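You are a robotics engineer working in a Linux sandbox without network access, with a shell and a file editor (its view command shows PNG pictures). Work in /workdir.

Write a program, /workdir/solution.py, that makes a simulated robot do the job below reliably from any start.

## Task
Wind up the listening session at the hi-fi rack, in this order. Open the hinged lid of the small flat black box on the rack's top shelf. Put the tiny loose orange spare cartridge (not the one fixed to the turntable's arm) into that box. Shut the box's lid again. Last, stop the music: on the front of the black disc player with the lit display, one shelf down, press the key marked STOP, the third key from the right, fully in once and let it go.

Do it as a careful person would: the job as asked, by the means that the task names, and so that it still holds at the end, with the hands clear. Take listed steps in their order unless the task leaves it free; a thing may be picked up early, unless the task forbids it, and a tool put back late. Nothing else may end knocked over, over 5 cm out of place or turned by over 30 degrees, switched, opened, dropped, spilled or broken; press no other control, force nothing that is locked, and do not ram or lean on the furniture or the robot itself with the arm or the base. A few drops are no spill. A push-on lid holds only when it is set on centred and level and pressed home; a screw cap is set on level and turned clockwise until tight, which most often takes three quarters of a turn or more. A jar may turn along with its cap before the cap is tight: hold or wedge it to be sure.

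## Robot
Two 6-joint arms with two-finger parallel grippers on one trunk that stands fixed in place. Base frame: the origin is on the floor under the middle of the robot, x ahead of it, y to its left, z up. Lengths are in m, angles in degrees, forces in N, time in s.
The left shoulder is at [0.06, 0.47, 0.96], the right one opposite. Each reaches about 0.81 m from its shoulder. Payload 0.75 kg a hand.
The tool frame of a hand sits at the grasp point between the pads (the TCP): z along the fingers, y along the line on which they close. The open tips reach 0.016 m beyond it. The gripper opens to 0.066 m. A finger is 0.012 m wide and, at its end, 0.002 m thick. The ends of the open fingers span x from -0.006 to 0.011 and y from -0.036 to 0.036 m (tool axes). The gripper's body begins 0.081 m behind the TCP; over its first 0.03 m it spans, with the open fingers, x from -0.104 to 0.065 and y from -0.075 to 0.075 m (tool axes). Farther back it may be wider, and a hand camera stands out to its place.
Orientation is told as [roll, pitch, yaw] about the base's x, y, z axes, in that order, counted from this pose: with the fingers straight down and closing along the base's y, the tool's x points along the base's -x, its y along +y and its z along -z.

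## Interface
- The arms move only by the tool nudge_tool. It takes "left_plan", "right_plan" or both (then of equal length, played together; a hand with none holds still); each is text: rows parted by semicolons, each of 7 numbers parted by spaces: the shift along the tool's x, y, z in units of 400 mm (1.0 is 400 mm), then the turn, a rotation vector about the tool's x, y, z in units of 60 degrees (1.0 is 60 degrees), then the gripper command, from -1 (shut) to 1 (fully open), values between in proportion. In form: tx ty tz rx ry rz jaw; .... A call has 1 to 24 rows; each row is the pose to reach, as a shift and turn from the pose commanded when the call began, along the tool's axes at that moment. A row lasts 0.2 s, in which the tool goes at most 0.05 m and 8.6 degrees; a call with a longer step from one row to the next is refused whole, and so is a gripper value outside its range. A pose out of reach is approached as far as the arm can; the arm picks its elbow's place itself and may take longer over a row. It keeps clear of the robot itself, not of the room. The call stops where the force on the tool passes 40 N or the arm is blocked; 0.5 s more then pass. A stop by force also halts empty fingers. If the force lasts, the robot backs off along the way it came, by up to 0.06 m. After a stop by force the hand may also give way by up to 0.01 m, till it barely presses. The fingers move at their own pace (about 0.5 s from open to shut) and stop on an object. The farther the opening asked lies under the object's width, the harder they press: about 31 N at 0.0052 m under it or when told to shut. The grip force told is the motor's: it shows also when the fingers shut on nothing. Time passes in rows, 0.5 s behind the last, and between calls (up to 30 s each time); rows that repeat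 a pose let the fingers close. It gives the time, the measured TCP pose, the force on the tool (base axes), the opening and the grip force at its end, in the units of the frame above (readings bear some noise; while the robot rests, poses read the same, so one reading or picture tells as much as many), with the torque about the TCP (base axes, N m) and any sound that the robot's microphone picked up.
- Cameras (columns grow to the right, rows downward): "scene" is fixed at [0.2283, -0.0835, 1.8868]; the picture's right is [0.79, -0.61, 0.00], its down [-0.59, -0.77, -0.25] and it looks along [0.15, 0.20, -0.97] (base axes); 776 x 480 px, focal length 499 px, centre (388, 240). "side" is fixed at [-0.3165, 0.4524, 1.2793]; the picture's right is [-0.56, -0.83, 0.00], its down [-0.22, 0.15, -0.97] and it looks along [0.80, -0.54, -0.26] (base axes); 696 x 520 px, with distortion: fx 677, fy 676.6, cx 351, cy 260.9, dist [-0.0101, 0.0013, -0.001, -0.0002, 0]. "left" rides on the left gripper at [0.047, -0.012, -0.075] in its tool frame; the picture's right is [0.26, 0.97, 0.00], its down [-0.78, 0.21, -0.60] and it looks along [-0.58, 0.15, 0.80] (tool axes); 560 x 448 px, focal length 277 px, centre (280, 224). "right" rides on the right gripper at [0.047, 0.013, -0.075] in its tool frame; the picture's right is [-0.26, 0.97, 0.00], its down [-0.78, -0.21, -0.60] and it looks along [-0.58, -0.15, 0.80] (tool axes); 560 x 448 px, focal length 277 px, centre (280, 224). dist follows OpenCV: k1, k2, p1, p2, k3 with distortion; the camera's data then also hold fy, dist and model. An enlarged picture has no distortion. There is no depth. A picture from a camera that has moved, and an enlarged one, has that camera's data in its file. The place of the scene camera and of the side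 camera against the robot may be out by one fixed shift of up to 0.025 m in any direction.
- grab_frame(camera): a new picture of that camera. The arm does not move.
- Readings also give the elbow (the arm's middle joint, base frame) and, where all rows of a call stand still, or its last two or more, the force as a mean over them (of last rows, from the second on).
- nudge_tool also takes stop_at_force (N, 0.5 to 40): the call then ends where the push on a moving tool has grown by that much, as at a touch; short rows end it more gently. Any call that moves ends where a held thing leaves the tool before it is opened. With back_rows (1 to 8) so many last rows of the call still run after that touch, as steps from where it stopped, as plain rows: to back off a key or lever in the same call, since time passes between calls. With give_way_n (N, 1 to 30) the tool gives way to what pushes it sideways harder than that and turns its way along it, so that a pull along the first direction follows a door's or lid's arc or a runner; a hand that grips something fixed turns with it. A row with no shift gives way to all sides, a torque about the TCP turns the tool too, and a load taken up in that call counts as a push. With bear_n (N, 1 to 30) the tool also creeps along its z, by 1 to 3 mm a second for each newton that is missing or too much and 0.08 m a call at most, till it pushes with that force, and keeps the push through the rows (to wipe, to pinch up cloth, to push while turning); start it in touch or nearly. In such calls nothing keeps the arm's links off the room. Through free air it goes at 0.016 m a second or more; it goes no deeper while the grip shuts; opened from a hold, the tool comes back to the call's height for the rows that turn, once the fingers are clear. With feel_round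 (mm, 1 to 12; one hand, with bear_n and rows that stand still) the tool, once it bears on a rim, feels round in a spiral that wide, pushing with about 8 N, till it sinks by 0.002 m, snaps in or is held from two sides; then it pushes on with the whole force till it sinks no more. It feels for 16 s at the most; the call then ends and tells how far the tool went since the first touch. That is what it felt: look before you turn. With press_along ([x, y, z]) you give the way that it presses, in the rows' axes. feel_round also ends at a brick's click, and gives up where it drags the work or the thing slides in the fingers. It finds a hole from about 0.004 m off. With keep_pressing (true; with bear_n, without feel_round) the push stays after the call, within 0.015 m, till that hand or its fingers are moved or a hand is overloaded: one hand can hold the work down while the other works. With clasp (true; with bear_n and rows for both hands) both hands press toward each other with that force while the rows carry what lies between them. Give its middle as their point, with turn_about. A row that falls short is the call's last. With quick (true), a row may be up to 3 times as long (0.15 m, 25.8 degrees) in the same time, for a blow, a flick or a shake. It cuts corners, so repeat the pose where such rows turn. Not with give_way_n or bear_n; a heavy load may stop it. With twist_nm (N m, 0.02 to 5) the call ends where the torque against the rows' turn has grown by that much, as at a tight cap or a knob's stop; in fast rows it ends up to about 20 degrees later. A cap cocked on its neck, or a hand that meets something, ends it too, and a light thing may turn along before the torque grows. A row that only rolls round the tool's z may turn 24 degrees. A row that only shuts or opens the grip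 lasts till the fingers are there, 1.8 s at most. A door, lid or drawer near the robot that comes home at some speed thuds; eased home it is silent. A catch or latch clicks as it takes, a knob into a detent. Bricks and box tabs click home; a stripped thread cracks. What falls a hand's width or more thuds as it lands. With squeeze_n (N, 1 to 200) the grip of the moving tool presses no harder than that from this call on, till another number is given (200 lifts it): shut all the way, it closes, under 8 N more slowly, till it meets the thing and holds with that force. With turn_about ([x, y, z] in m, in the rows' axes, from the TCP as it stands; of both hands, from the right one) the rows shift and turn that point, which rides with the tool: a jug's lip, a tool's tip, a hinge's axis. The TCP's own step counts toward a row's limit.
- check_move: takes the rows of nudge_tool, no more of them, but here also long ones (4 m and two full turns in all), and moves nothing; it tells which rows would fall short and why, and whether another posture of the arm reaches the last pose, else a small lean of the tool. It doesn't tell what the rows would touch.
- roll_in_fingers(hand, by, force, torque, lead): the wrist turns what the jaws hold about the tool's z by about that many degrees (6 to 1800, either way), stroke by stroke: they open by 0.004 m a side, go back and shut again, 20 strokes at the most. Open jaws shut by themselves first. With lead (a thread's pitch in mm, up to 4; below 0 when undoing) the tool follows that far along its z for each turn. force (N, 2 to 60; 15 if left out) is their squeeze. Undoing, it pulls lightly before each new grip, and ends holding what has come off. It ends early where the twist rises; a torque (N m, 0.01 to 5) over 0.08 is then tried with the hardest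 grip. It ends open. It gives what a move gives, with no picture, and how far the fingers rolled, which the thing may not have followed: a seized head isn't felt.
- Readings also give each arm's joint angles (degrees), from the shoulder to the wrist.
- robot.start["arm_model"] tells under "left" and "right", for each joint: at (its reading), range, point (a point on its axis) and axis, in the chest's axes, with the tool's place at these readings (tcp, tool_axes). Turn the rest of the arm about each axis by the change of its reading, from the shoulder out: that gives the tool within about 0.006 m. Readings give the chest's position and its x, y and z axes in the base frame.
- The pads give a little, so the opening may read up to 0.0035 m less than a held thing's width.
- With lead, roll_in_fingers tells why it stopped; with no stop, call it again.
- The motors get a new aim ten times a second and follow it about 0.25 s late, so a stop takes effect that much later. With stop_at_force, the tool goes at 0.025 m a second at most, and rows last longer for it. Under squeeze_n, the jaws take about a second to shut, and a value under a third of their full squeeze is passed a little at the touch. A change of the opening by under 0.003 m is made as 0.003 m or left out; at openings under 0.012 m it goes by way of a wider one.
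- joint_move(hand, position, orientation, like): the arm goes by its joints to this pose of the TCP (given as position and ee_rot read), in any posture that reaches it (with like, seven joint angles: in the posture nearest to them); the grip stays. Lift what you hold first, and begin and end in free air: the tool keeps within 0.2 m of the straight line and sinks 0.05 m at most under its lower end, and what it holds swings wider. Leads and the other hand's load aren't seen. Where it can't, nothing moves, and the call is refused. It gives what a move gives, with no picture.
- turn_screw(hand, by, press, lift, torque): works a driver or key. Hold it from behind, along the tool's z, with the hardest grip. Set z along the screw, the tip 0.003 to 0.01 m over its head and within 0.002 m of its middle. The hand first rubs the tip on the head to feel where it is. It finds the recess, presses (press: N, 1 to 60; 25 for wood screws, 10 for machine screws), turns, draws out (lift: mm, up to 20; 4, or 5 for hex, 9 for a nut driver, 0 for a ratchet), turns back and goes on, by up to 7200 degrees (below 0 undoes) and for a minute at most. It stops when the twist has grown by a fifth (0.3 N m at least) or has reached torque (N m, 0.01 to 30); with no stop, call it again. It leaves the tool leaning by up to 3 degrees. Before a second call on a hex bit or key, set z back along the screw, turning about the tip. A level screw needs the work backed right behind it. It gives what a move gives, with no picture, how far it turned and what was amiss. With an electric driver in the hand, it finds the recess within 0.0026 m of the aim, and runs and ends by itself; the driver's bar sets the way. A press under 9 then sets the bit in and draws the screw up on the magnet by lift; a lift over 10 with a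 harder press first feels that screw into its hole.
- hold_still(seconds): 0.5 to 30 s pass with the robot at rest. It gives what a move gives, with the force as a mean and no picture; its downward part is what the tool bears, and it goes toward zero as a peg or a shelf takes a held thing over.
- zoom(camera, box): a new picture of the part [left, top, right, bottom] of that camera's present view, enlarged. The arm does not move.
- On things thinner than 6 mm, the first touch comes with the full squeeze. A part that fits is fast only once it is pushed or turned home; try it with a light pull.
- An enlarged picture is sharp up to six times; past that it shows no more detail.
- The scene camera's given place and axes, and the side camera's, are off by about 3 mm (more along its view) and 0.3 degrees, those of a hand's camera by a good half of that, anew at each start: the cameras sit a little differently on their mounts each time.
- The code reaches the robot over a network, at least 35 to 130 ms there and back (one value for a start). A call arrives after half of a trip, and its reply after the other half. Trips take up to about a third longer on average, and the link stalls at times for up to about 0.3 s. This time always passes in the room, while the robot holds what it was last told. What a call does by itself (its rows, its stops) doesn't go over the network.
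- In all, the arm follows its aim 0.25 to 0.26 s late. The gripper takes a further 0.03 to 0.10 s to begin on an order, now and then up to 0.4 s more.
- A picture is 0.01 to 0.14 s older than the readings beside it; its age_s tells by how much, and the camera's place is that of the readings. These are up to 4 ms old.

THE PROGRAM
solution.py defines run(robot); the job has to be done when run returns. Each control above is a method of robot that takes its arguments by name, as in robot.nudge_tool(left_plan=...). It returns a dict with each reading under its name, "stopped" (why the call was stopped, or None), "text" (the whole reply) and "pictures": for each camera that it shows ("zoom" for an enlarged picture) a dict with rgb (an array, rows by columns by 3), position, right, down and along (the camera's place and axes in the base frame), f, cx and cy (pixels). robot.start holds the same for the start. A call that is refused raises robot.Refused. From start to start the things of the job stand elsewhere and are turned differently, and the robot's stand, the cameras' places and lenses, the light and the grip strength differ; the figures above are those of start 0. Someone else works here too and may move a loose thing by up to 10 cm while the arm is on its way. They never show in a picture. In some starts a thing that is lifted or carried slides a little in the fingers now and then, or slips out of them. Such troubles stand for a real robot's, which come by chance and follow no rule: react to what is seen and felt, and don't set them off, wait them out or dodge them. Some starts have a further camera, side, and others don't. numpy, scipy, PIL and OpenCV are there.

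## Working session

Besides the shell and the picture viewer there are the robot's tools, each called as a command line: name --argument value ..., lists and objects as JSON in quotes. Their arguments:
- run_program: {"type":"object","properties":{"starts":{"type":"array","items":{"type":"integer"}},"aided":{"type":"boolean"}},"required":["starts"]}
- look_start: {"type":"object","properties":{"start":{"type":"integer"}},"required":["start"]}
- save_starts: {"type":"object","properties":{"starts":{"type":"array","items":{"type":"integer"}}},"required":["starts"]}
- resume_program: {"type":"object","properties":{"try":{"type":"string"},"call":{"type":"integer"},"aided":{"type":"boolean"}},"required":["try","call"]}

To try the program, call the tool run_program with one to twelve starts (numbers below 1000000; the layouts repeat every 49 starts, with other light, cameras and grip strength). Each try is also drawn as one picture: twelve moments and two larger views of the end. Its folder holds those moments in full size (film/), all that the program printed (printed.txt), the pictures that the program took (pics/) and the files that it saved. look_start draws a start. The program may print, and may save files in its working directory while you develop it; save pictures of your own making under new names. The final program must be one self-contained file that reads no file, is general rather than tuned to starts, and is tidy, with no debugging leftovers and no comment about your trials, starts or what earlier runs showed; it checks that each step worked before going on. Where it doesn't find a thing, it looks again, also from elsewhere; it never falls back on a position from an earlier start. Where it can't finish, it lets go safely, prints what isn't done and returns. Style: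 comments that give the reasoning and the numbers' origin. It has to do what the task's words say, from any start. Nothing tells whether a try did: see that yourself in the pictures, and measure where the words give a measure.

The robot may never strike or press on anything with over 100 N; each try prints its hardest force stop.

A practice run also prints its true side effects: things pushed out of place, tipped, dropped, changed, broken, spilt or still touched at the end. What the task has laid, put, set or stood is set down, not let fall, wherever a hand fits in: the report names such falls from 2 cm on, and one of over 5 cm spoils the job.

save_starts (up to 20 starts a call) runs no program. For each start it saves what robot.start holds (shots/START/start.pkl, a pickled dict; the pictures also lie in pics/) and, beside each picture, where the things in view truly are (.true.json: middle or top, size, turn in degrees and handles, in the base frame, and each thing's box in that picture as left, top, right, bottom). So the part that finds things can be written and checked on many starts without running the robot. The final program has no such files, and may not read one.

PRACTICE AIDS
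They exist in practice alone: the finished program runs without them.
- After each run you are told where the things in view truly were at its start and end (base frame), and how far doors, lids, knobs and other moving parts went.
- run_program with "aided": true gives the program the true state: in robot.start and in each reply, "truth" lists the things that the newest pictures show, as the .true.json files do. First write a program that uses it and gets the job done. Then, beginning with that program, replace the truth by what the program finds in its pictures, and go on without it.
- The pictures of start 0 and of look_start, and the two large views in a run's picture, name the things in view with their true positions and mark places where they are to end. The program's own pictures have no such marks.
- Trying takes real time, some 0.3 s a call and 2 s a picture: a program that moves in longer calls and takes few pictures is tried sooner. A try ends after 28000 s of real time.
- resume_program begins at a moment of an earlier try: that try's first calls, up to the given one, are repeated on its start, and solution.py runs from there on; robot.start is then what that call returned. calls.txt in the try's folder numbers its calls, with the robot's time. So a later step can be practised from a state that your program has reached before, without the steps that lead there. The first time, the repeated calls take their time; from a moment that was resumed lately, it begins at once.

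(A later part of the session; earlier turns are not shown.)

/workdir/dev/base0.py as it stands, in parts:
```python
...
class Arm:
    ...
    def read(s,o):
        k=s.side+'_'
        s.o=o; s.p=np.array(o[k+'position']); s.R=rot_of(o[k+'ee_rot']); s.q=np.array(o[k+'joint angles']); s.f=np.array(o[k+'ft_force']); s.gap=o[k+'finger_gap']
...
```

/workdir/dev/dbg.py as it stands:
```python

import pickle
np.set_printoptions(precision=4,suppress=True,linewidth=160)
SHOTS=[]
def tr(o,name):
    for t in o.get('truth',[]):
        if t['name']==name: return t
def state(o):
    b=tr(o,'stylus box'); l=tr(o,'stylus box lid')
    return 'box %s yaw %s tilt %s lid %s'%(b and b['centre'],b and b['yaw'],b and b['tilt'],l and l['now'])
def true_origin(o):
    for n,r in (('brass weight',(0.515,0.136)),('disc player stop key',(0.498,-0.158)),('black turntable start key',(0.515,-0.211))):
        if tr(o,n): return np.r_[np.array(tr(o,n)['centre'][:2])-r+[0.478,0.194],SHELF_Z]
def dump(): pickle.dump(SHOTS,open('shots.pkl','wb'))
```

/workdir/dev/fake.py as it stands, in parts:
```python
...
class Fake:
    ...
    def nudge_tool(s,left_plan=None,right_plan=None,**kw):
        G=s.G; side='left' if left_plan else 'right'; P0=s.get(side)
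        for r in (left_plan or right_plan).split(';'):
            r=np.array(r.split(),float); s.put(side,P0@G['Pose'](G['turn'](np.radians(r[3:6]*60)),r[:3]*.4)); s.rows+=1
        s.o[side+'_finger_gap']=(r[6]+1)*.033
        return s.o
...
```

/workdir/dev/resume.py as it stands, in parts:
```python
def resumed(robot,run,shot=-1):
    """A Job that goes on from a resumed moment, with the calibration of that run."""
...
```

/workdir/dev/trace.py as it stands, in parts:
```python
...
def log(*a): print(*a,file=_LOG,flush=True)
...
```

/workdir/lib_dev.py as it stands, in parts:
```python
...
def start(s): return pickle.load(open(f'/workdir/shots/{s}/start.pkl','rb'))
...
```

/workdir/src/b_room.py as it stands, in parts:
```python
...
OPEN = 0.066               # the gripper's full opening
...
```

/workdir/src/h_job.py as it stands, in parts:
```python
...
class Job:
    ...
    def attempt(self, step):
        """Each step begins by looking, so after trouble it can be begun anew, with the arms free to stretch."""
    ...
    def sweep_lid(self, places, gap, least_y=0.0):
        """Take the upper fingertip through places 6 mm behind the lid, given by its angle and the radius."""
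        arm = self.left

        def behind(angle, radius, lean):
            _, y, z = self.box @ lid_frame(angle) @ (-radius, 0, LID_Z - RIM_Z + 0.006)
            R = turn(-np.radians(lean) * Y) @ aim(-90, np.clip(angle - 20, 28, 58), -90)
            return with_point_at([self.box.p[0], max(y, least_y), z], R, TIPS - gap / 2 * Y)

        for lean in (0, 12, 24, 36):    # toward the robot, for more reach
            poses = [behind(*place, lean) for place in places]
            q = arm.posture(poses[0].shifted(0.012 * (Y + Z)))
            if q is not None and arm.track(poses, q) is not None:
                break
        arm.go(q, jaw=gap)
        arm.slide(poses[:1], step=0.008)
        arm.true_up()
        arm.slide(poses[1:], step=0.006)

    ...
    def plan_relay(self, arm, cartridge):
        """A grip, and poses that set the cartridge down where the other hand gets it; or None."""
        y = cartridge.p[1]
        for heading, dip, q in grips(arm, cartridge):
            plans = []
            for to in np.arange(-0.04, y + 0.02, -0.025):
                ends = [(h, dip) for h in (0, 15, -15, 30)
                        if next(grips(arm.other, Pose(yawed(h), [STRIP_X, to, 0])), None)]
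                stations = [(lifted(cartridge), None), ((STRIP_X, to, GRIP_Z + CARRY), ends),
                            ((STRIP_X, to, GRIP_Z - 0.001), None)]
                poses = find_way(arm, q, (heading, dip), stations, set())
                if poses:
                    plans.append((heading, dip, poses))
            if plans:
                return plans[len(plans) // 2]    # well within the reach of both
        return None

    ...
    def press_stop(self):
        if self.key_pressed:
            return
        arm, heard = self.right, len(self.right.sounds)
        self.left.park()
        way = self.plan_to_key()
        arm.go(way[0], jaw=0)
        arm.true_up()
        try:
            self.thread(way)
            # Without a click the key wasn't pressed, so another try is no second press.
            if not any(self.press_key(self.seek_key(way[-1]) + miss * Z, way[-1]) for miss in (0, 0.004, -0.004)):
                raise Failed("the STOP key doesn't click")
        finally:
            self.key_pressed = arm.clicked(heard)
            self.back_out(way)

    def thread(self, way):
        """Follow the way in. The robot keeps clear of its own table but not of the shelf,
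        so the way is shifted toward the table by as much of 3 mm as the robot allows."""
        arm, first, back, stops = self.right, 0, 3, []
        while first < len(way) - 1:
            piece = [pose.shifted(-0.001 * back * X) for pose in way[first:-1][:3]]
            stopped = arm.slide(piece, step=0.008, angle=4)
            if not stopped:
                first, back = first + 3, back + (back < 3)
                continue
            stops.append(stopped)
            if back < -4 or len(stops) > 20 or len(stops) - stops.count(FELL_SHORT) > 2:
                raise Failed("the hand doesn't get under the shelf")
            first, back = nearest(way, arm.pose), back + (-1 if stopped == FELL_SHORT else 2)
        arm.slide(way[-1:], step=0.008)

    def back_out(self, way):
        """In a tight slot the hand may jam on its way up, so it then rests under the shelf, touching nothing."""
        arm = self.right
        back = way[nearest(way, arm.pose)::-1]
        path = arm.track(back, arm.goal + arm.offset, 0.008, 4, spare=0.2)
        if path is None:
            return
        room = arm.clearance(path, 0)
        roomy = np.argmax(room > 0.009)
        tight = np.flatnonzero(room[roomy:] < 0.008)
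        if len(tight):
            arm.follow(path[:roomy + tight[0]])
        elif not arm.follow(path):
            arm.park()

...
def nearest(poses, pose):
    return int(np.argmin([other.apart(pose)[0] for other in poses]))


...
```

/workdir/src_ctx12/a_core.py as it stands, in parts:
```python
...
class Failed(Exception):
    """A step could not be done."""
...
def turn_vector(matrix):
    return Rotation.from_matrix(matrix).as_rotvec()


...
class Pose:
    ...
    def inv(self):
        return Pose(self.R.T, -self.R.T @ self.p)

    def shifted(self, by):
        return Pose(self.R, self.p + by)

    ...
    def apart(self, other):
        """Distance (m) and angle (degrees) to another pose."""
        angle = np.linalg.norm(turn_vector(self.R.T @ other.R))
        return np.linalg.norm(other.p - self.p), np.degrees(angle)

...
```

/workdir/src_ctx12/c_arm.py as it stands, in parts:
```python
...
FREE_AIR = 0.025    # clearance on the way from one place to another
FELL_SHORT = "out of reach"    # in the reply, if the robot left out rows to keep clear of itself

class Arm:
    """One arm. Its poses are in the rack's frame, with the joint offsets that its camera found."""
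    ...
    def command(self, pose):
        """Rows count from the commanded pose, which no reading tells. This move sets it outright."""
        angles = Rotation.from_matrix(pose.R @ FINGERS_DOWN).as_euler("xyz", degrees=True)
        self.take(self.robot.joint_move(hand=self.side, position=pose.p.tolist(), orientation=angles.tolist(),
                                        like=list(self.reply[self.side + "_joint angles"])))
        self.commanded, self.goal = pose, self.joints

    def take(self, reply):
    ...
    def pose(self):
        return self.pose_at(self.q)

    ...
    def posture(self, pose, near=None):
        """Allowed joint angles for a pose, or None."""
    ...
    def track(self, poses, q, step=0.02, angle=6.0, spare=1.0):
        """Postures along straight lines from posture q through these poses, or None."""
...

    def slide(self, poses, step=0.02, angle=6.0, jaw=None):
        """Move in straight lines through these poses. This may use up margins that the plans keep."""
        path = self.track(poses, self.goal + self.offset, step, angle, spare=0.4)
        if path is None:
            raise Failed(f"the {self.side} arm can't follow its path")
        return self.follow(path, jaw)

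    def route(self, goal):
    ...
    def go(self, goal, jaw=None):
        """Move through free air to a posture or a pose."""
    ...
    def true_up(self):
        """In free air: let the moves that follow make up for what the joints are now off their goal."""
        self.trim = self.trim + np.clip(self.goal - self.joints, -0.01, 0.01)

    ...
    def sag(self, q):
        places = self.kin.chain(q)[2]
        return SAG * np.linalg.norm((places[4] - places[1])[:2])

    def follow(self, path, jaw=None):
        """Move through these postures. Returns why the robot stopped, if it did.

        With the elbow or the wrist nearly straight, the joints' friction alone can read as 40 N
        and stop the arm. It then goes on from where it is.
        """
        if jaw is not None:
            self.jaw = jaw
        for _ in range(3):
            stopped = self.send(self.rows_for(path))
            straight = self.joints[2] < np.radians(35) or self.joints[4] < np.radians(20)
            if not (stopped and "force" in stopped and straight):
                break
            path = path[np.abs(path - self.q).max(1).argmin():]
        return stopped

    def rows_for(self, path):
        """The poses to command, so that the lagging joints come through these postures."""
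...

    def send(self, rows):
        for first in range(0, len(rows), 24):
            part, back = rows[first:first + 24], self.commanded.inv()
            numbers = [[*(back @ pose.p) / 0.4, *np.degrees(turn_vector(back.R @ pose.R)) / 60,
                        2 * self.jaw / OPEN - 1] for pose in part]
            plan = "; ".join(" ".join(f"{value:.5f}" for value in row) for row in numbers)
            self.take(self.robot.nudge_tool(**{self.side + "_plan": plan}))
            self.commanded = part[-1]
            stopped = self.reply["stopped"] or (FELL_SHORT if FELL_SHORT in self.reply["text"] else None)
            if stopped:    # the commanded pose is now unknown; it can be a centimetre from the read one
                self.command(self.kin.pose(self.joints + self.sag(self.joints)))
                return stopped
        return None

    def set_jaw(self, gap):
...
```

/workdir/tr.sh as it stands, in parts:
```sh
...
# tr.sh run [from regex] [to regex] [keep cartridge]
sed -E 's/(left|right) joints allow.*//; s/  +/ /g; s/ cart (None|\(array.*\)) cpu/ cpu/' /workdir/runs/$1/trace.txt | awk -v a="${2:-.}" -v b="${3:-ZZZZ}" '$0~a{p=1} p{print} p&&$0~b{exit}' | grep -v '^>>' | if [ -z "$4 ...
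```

```bash
cd /workdir && tail -22 runs/080_start168/calls.txt | head -8; grep -n ">> press_stop" -A2 runs/080_start168/trace.txt | cut -c1-60; awk '$2>312 && $2<322' runs/080_start168/calls.txt | head -5; python3 - <<'PY'
p='src/h_job.py'; s=open(p).read()
def rep(a,b):
    global s
    assert s.count(a)==1,(a,s.count(a))
    s=s.replace(a,b)
rep('''        for lean in (0, 12, 24, 36):    # toward the robot, for more reach
            poses = [behind(*place, lean) for place in places]
            q = arm.posture(poses[0].shifted(0.012 * (Y + Z)))
            if q is not None and arm.track(poses, q) is not None:
                break
        arm.go(q, jaw=gap)
''','''        plans = []
        for lean in (0, 12, 24, 36):    # toward the robot, just as far as keeps the elbow well bent
            poses = [behind(*place, lean) for place in places]
            q = arm.posture(poses[0].shifted(0.012 * (Y + Z)))
            path = None if q is None else arm.track(poses, q)
            if path is not None:
                plans.append((min(path[:, 2].min(), WELL_BENT), q, poses))
        _, q, poses = max(plans, key=lambda plan: plan[0], default=(0, None, None))
        arm.go(q, jaw=gap)
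''')
open(p,'w').write(s)
p='src/c_arm.py'; s=open(p).read()
rep('''FELL_SHORT = "out of reach" ''','''WELL_BENT = np.radians(36)    # with the elbow any straighter, the joints' friction can read as 40 N
FELL_SHORT = "out of reach" ''')
rep('self.joints[2] < np.radians(35) or','self.joints[2] < WELL_BENT or')
open(p,'w').write(s)
PY
cat > dev/p77.py <<'PY'
def run(robot):
    J=resumed(robot,'080_start168'); A=J.right
    def check(poses):
        back=A.commanded.inv(); nums=[[*(back@p.p)/0.4,*np.degrees(turn_vector(back.R@p.R))/60,-1] for p in poses]
        o=robot.check_move(right_plan='; '.join(' '.join('%.5f'%v for v in r) for r in nums)); print({k:v for k,v in o.items() if not k.startswith(('left','right','chest'))})
    P=A.commanded
    check([P.shifted(-0.01*Z)]); check([P.shifted(-0.01*Z),P.shifted([-0.1,0,-0.1]),P.shifted([-0.1,0,-0.2]),P.shifted([-0.1,0,-0.21])])
    try: A.command(P.shifted([-0.1,0,-0.2]))
    except robot.Refused as e: print('REFUSED',e)
PY
./mk.sh dev/resume.py dev/p77.py
```

```text
162 353.4 s nudge_tool
163 354.9 s nudge_tool
164 356.3 s nudge_tool
165 357.4 s nudge_tool
166 358.2 s joint_move
167 359.3 s nudge_tool
168 362.6 s nudge_tool
169 363.7 s nudge_tool
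144:>> press_stop
145-press_stop:1356  l n18 t304 tip -79 336 295 h6 d82 g57 f
146-press_stop:1358  r n25 t318 tip -83 -242 92 h0 d71 g0 f 
--
181:>> press_stop
182-press_stop:1356  l n2  t369 tip -75 336 296 h6 d82 g57 f
183-press_stop:1358  r n11 t378 tip -133 -250 -109 h-170 d72
137 317.5 s nudge_tool
138 318.4 s nudge_tool
139 319.9 s nudge_tool
140 321.3 s nudge_tool
```

resume_program --try "080_start168" --call 138 --aided true

```text
start 168: the program ran to its end; ended at 321 s after 5 calls; force stops 0; side effects: none; picture: runs/081_start168/film.png
truly, at the start (base frame, m): stylus box lid middle [0.329, 0.195, 0.916], turned to -0.0 degrees (shut 0.0, open 105.0); spare cartridge middle [0.304, -0.172, 0.893], turned -166.0 degrees; stylus box middle [0.33, 0.195, 0.899], turned -90.0 degrees; disc player stop key middle [0.348, -0.208, 0.701], slid to -0.0 (shut 0.0, open 0.002); brass weight middle [0.365, 0.086, 0.986], turned -90.0 degrees; black turntable start key middle [0.365, -0.261, 0.98], slid to -0.0 (shut 0.0, open 0.002); black turntable speed key middle [0.365, -0.221, 0.98], slid to -0.0 (shut 0.0, open 0.002); black turntable cue lever middle [0.582, -0.276, 0.985], turned to -0.0 degrees (shut 0.0, open 50.0); record middle [0.54, -0.046, 0.995], turned -90.0 degrees; black turntable platter middle [0.54, -0.046, 0.981], turned to -0.0 degrees (shut 0.0, open 360.0); turntable lid middle [0.521, -0.096, 1.028], turned to -0.0 degrees (shut 0.0, open 75.0); fir cone middle [0.401, -0.828, 0.967], turned -96.0 degrees; black turntable arm tube middle [0.636, -0.246, 1.022], turned to -0.1 degrees (shut 0.0, open 14.0); black turntable tonearm middle [0.643, -0.246, 1.016], turned to -0.0 degrees (shut 0.0, open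 51.0)
truly, at the end (base frame, m): stylus box lid middle [0.337, 0.191, 0.916], turned to -0.0 degrees (shut 0.0, open 105.0); spare cartridge middle [0.327, 0.205, 0.899], turned -25.0 degrees; stylus box middle [0.338, 0.191, 0.899], turned -85.0 degrees; disc player stop key middle [0.348, -0.208, 0.701], slid to -0.0 (shut 0.0, open 0.002); black turntable speed key middle [0.365, -0.221, 0.98], slid to -0.0 (shut 0.0, open 0.002); black turntable start key middle [0.365, -0.261, 0.98], slid to -0.0 (shut 0.0, open 0.002); brass weight middle [0.365, 0.086, 0.986], turned -90.0 degrees; fir cone middle [0.4, -0.19, 0.789], turned -88.0 degrees; turntable lid middle [0.521, -0.096, 1.028], turned to -0.0 degrees (shut 0.0, open 75.0); black turntable middle [0.527, -0.096, 0.952], turned -90.0 degrees; record middle [0.54, -0.046, 0.995], turned -90.0 degrees; black turntable platter middle [0.54, -0.046, 0.981], turned to 0.0 degrees (shut 0.0, open 360.0); disc player open key middle [0.348, -0.08, 0.701], slid to -0.0 (shut 0.0, open 0.002); disc player play key middle [0.348, -0.13, 0.701], slid to -0.0 (shut 0.0, open 0.002); disc player pause key middle [0.348, -0.17, 0.701], slid to -0.0 (shut 0.0, open 0.002); disc player back key middle [0.348, -0.248, 0.701], slid to -0.0 (shut 0.0, open 0.002)
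truly, parts that move: stylus box lid turns from 0 (shut) to 105 (open) degrees: -0 at the start, -0 to 90 on the way, -0 at the end; disc player stop key slides from 0 (shut) to 2 (open) mm: -0 at the start, -0 to -0 on the way, -0 at the end; black turntable start key slides from 0 (shut) to 2 (open) mm: -0 at the start, -0 to -0 on the way, -0 at the end; black turntable speed key slides from 0 (shut) to 2 (open) mm: -0 at the start, -0 to -0 on the way, -0 at the end; black turntable cue lever turns from 0 (shut) to 50 (open) degrees: -0 at the start, -0 to -0 on the way, -0 at the end; black turntable platter turns from 0 (shut) to 360 (open) degrees: -0 at the start, -0 to -0 on the way, 0 at the end; turntable lid turns from 0 (shut) to 75 (open) degrees: -0 at the start, -0 to -0 on the way, -0 at the end; black turntable arm tube turns from 0 (shut) to 14 (open) degrees: -0.1 at the start, -0.1 to -0.1 on the way, -0.1 at the end
 {'name': 'stylus box', 'centre': [0.338, 0.191, 0.899], 'size': [0.074, 0.12, 0.026], 'yaw': -85.0, 'tilt': 0, 'foot_top_z': [0.886, 0.912]}, {'name': 'disc player stop key', 'centre': [0.348, -0.208, 0.701], 'handles': [[0.346, -0.208, 0.701]], 'moves': 'slides', 'axis': [1.0, 0.0, 0.0], 'now': -0.0, 'shut_open': [0.0, 0.002]}, {'name': 'black turntable speed key', 'centre': [0.365, -0.221, 0.98], 'handles': [[0.365, -0.221, 0.982]], 'moves': 'slides', 'axis': [0.0, 0.0, -1.0], 'now': -0.0, 'shut_open': [0.0, 0.002]}, {'name': 'black turntable start key', 'centre': [0.365, -0.261, 0.98], 'handles': [[0.365, -0.261, 0.982]], 'moves': 'slides', 'axis': [0.0, 0.0, -1.0], 'now': -0.0, 'shut_open': [0.0, 0.002]}, {'name': 'brass weight', 'centre': [0.365, 0.086, 0.986], 'size': [0.043, 0.043, 0.04], 'yaw': -90.0, 'tilt': 0, 'foot_top_z':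 [0.966, 1.006]}, {'name': 'fir cone', 'centre': [0.4, -0.19, 0.789], 'size': [0.095, 0.042, 0.042], 'yaw': -88.0, 'tilt': 0, 'foot_top_z': [0.768, 0.81]}, {'name': 'turntable lid', 'centre': [0.521, -0.096, 1.028], 'handles': [[0.335, -0.096, 1.034]], 'moves': 'turns', 'axis': [0.0, 1.0, 0.0], 'pivot': [0.722, -0.096, 0.982], 'now': -0.0, 'shut_open': [0.0, 75.0]}, {'name': 'black turntable', 'centre': [0.527, -0.096, 0.952], 'size': [0.48, 0.398, 0.133], 'yaw': -90.0, 'tilt': 0, 'foot_top_z': [0.886, 1.019]}, {'name': 'record', 'centre': [0.54, -0.046, 0.995], 'size': [0.302, 0.302, 0.002], 'yaw': -90.0, 'tilt': 0, 'foot_top_z': [0.994, 0.996]}, {'name': 'black turntable platter', 'centre': [0.54, -0.046, 0.981], 'moves': 'turns', 'axis': [0.0, 0.0, -1.0], 'pivot': [0.54, -0.046, 0.969], 'now': 0.0, 'shut_open': [0.0, 360.0]}, {'name': 'disc player open key', 'centre': [0.348, -0.08, 0.701], 'handles': [[0.346, -0.08, 0.701]], 'moves': 'slides', 'axis': [1.0, 0.0, 0.0], 'now': -0.0, 'shut_open': [0.0, 0.002]}, {'name': 'disc player play key', 'centre': [0.348, -0.13, 0.701], 'handles': [[0.346, -0.13, 0.701]], 'moves': 'slides', 'axis': [1.0, 0.0, 0.0], 'now': -0.0, 'shut_open': [0.0, 0.002]}, {'name': 'disc player pause key', 'centre': [0.348, -0.17, 0.701], 'handles': [[0.346, -0.17, 0.701]], 'moves': 'slides', 'axis': [1.0, 0.0, 0.0], 'now': -0.0, 'shut_open': [0.0, 0.002]}, {'name': 'disc player back key', 'centre': [0.348, -0.248, 0.701], 'handles': [[0.346, -0.248, 0.701]], 'moves': 'slides', 'axis': [1.0, 0.0, 0.0], 'now': -0.0, 'shut_open': [0.0, 0.002]}], 'pictures': {}}
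REFUSED it found no way there; nothing moved
```

```bash
cd /workdir && cut -c1-700 runs/081_start168/printed.txt | sed -E "s/'truth'.*//"
```

```text
{'stopped': None, 'text': 'every row is in reach', 'every row is in reach': '', 
{'stopped': None, 'text': "right hand would fall short: row 3, 4 (row 3: the arm would meet the robot's body; short by 0.052 m and 0.0 degrees; no clear posture reaches the last pose from here)", 
REFUSED it found no way there; nothing moved
```

```bash
cd /workdir && python3 - <<'PY'
p='src/h_job.py'; s=open(p).read()
def rep(a,b):
    global s
    assert s.count(a)==1,(a,s.count(a))
    s=s.replace(a,b)
i=s.index('    def thread(self, way):'); j=s.index('    def back_out(self, way):')
s=s[:i]+'''    def thread(self, way):
        """Follow the way in. The robot keeps clear of its own table but not of the shelf,
        so each piece is shifted toward the table by as much of 3 mm as the robot allows."""
        arm = self.right
        for first in range(nearest(way, arm.pose), len(way) - 1, 3):
            paths = (arm.path_through([pose.shifted(shift * X) for pose in way[first:-1][:3]], 0.008, 4)
                     for shift in np.arange(-0.003, 0.0065, 0.001))
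            path = next(filter(arm.permits, paths), None)
            if path is None or arm.follow(path):
                raise Failed("the hand doesn't get under the shelf")
        arm.slide(way[-1:], step=0.008)

'''+s[j:]
rep('''        arm.go(way[0], jaw=0)
        arm.true_up()
        try:
''','''        if way[nearest(way, arm.pose)].apart(arm.pose)[0] > 0.02:    # else it waits there from an earlier attempt
            arm.go(way[0], jaw=0)
            arm.true_up()
        try:
''')
rep('''            arm.follow(path[:roomy + tight[0]])
''','''            arm.follow(path[:roomy + tight[0]])
            arm.rest = arm.goal
''')
open(p,'w').write(s)
p='src/c_arm.py'; s=open(p).read()
rep('''    def slide(self, poses, step=0.02, angle=6.0, jaw=None):
        """Move in straight lines through these poses. This may use up margins that the plans keep."""
        path = self.track(poses, self.goal + self.offset, step, angle, spare=0.4)
        if path is None:
            raise Failed(f"the {self.side} arm can't follow its path")
        return self.follow(path, jaw)
''','''    def path_through(self, poses, step, angle):
        """Postures from the present goal through these poses. This may use up margins that the plans keep."""
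        path = self.track(poses, self.goal + self.offset, step, angle, spare=0.4)
        if path is None:
            raise Failed(f"the {self.side} arm can't follow its path")
        return path

    def slide(self, poses, step=0.02, angle=6.0, jaw=None):
        """Move in straight lines through these poses."""
        return self.follow(self.path_through(poses, step, angle), jaw)

    def permits(self, path):
        """Whether the robot would go through all of these postures, and not hold back to keep clear of itself."""
        goal, way = self.goal, self.way
        rows = self.rows_for(path)
        self.goal, self.way = goal, way
        return "fall short" not in self.robot.check_move(**self.plan(rows[:24]))["text"]
''')
rep('''    def send(self, rows):
        for first in range(0, len(rows), 24):
            part, back = rows[first:first + 24], self.commanded.inv()
            numbers = [[*(back @ pose.p) / 0.4, *np.degrees(turn_vector(back.R @ pose.R)) / 60,
                        2 * self.jaw / OPEN - 1] for pose in part]
            plan = "; ".join(" ".join(f"{value:.5f}" for value in row) for row in numbers)
            self.take(self.robot.nudge_tool(**{self.side + "_plan": plan}))
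            self.commanded = part[-1]
            stopped = self.reply["stopped"] or (FELL_SHORT if FELL_SHORT in self.reply["text"] else None)
            if stopped:    # the commanded pose is now unknown; it can be a centimetre from the read one
                self.command(self.kin.pose(self.joints + self.sag(self.joints)))
                return stopped
        return None
''','''    def plan(self, rows):
        back = self.commanded.inv()
        numbers = [[*(back @ pose.p) / 0.4, *np.degrees(turn_vector(back.R @ pose.R)) / 60,
                    2 * self.jaw / OPEN - 1] for pose in rows]
        return {self.side + "_plan": "; ".join(" ".join(f"{value:.5f}" for value in row) for row in numbers)}

    def send(self, rows):
        for first in range(0, len(rows), 24):
            part = rows[first:first + 24]
            self.take(self.robot.nudge_tool(**self.plan(part)))
            self.commanded = part[-1]
            stopped = self.reply["stopped"] or (FELL_SHORT if FELL_SHORT in self.reply["text"] else None)
            if stopped:    # the commanded pose is now unknown; it can be a centimetre from the read one
                here = self.kin.pose(self.joints + self.sag(self.joints))
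                try:
                    self.command(here)
                except self.robot.Refused:    # that is a little too near the robot's table
                    self.command(here.shifted(0.005 * X))
                return stopped
        return None
''')
open(p,'w').write(s)
PY
cat > dev/p78.py <<'PY'
_perm=Arm.permits
def _p(A,path):
    r=_perm(A,path)
    if not r: log('   refused')
    return r
Arm.permits=_p
def run(robot):
    RUN=[r for r,t in RUNS.items() if abs(t-robot.start['clock'])<0.15][0]
    J=resumed(robot,RUN); A=J.right; J.left.rest=J.left.joints
    try: J.attempt(J.press_stop)
    except Failed as e: print('FAILED',e)
    print(*[l[17:62]+l.split('|')[-1][20:].strip() for l in open('trace.txt') if 'leant' in l or 'STOP' in l],sep='\n'); print(open('trace.txt').read().count('refused'),'refused',J.key_pressed)
RUNS={'080_start168':318.4,'076_start116':311.2,'076_start119':347.2,'076_start103':317.0}
PY
./mk.sh dev/resume.py dev/p78.py
```

```text
(no output)
```

resume_program --try "080_start168" --call 138

```text
start 168: the program ran to its end; ended at 328 s after 6 calls; force stops 0; side effects: none; picture: runs/082_start168/film.png
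truly, at the start (base frame, m): stylus box lid middle [0.329, 0.195, 0.916], turned to -0.0 degrees (shut 0.0, open 105.0); spare cartridge middle [0.304, -0.172, 0.893], turned -166.0 degrees; stylus box middle [0.33, 0.195, 0.899], turned -90.0 degrees; disc player stop key middle [0.348, -0.208, 0.701], slid to -0.0 (shut 0.0, open 0.002); brass weight middle [0.365, 0.086, 0.986], turned -90.0 degrees; black turntable start key middle [0.365, -0.261, 0.98], slid to -0.0 (shut 0.0, open 0.002); black turntable speed key middle [0.365, -0.221, 0.98], slid to -0.0 (shut 0.0, open 0.002); black turntable cue lever middle [0.582, -0.276, 0.985], turned to -0.0 degrees (shut 0.0, open 50.0); record middle [0.54, -0.046, 0.995], turned -90.0 degrees; black turntable platter middle [0.54, -0.046, 0.981], turned to -0.0 degrees (shut 0.0, open 360.0); turntable lid middle [0.521, -0.096, 1.028], turned to -0.0 degrees (shut 0.0, open 75.0); fir cone middle [0.401, -0.828, 0.967], turned -96.0 degrees; black turntable arm tube middle [0.636, -0.246, 1.022], turned to -0.1 degrees (shut 0.0, open 14.0); black turntable tonearm middle [0.643, -0.246, 1.016], turned to -0.0 degrees (shut 0.0, open 51.0)
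truly, at the end (base frame, m): stylus box lid middle [0.337, 0.191, 0.916], turned to -0.0 degrees (shut 0.0, open 105.0); stylus box middle [0.338, 0.191, 0.899], turned -85.0 degrees; disc player stop key middle [0.348, -0.208, 0.701], slid to -0.0 (shut 0.0, open 0.002); black turntable start key middle [0.365, -0.261, 0.98], slid to -0.0 (shut 0.0, open 0.002); black turntable speed key middle [0.365, -0.221, 0.98], slid to -0.0 (shut 0.0, open 0.002); fir cone middle [0.401, -0.828, 0.967], turned -96.0 degrees; fir cone middle [0.403, 0.822, 0.967], turned -86.0 degrees; black turntable cue lever middle [0.582, -0.276, 0.985], turned to -0.0 degrees (shut 0.0, open 50.0)
truly, parts that move: stylus box lid turns from 0 (shut) to 105 (open) degrees: -0 at the start, -0 to -0 on the way, -0 at the end; disc player stop key slides from 0 (shut) to 2 (open) mm: -0 at the start, -0 to -0 on the way, -0 at the end; black turntable start key slides from 0 (shut) to 2 (open) mm: -0 at the start, -0 to -0 on the way, -0 at the end; black turntable speed key slides from 0 (shut) to 2 (open) mm: -0 at the start, -0 to -0 on the way, -0 at the end; black turntable cue lever turns from 0 (shut) to 50 (open) degrees: -0 at the start, -0 to -0 on the way, -0 at the end; black turntable platter turns from 0 (shut) to 360 (open) degrees: -0 at the start, -0 to -0 on the way, 0 at the end; turntable lid turns from 0 (shut) to 75 (open) degrees: -0 at the start, -0 to -0 on the way, -0 at the end; black turntable arm tube turns from 0 (shut) to 14 (open) degrees: -0.1 at the start, -0.1 to -0.1 on the way, -0.1 at the end
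FAILED the STOP key is out of reach

0 refused False
```

```bash
cd /workdir && sed -E 's/\| box[^h]*lid -?0.0//; s/\| c [-0-9 ]*y[-0-9]* t[0-9]+//; s/^thread:[0-9]+ +//' runs/082_start168/trace.txt | tail -n +22 | tr '\n' '~' | sed -E 's/   refused~/R/g' | tr '~' '\n' | sed -E 's/  +/ /g' | cut -c1-150 | head -36
```

```text
(no output)
```

```bash
cd /workdir; ls; cat mk.sh sm.sh tr.sh; wc -l src/*.py; ls runs | tail -5
```

```text
__pycache__
dev
fk.sh
lib_dev.py
mk.sh
pics
runs
shots
sm.sh
solution.py
src
src_ctx11
src_ctx12
src_ctx8
src_old
start0
tl.sh
tp.sh
tr.sh
#!/bin/bash
cd /workdir; cat src/*.py dev/dbg.py dev/trace.py "$@" > solution.py
#!/bin/bash
# sm.sh NNN : one-line summaries of the steps of a batch
for d in /workdir/runs/$1_*; do echo "== $(basename $d) $(grep -o 'CAL left.*\]' $d/trace.txt | grep -o '\[[^[]*$') $(tail -1 $d/printed.txt | cut -c1-100)"
python3 - $d <<'PY'
import sys,re
L=open(sys.argv[1]+'/trace.txt').read().split('\n'); out=[]; last=''
for i,l in enumerate(L):
    m=re.search(r'box (-?\d+) (-?\d+) \d+ y(-?\d+) t(\d+) lid (-?[\d.]+)',l)
    if m: last=m
    if 'STOP stopped' in l or 'leant' in l: out.append('!'+l.split(':')[0][:8]+('(lean %s)'%re.search(r'up to (\d+)',l).group(1) if 'leant' in l and re.search(r'up to (\d+)',l) else ''))
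    if l.startswith('FAILED'): out.append('!!'+l)
    if l.startswith('<<'):
        w=l.split(); n=w[1]
        if n=='hover_over_box': out.append('h(%s,%s,%s)'%last.group(1,2,3) if last else 'h')
        elif n=='crack_lid': out.append('crack %d/%s'%(float(w[2])*1000,last.group(5)))
        elif n in('get_under_lid','pick','press_key'): out.append(n[:9]+('+' if w[2]=='True' else '-'))
        elif n in('raise_lid','lower_lid','press_lid'): out.append('%s(%s,%s,%d)'%(n[:5],last.group(1),last.group(2),float(last.group(5))))
        elif n in('seek_cartridge','plan_relay','seek_box','carry'): out.append(n)
print(*out)
PY
done
#!/bin/bash
# tr.sh run [from regex] [to regex] [keep cartridge]
sed -E 's/(left|right) joints allow.*//; s/  +/ /g; s/ cart (None|\(array.*\)) cpu/ cpu/' /workdir/runs/$1/trace.txt | awk -v a="${2:-.}" -v b="${3:-ZZZZ}" '$0~a{p=1} p{print} p&&$0~b{exit}' | grep -v '^>>' | if [ -z "$4" ]; then sed -E 's/ \| c [-0-9 ]*y[-0-9]* t[0-9]+//'; else cat; fi | sed -E 's/^([a-z_]{1,9})[a-z_]*:/\1:/' | cut -c1-200
  136 src/a_core.py
   72 src/b_room.py
  264 src/c_arm.py
   56 src/d_view.py
   89 src/e_survey.py
  163 src/f_box.py
   78 src/g_things.py
  786 src/h_job.py
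 1644 total
080_start201
080_start214
080_start217
081_start168
082_start168
```

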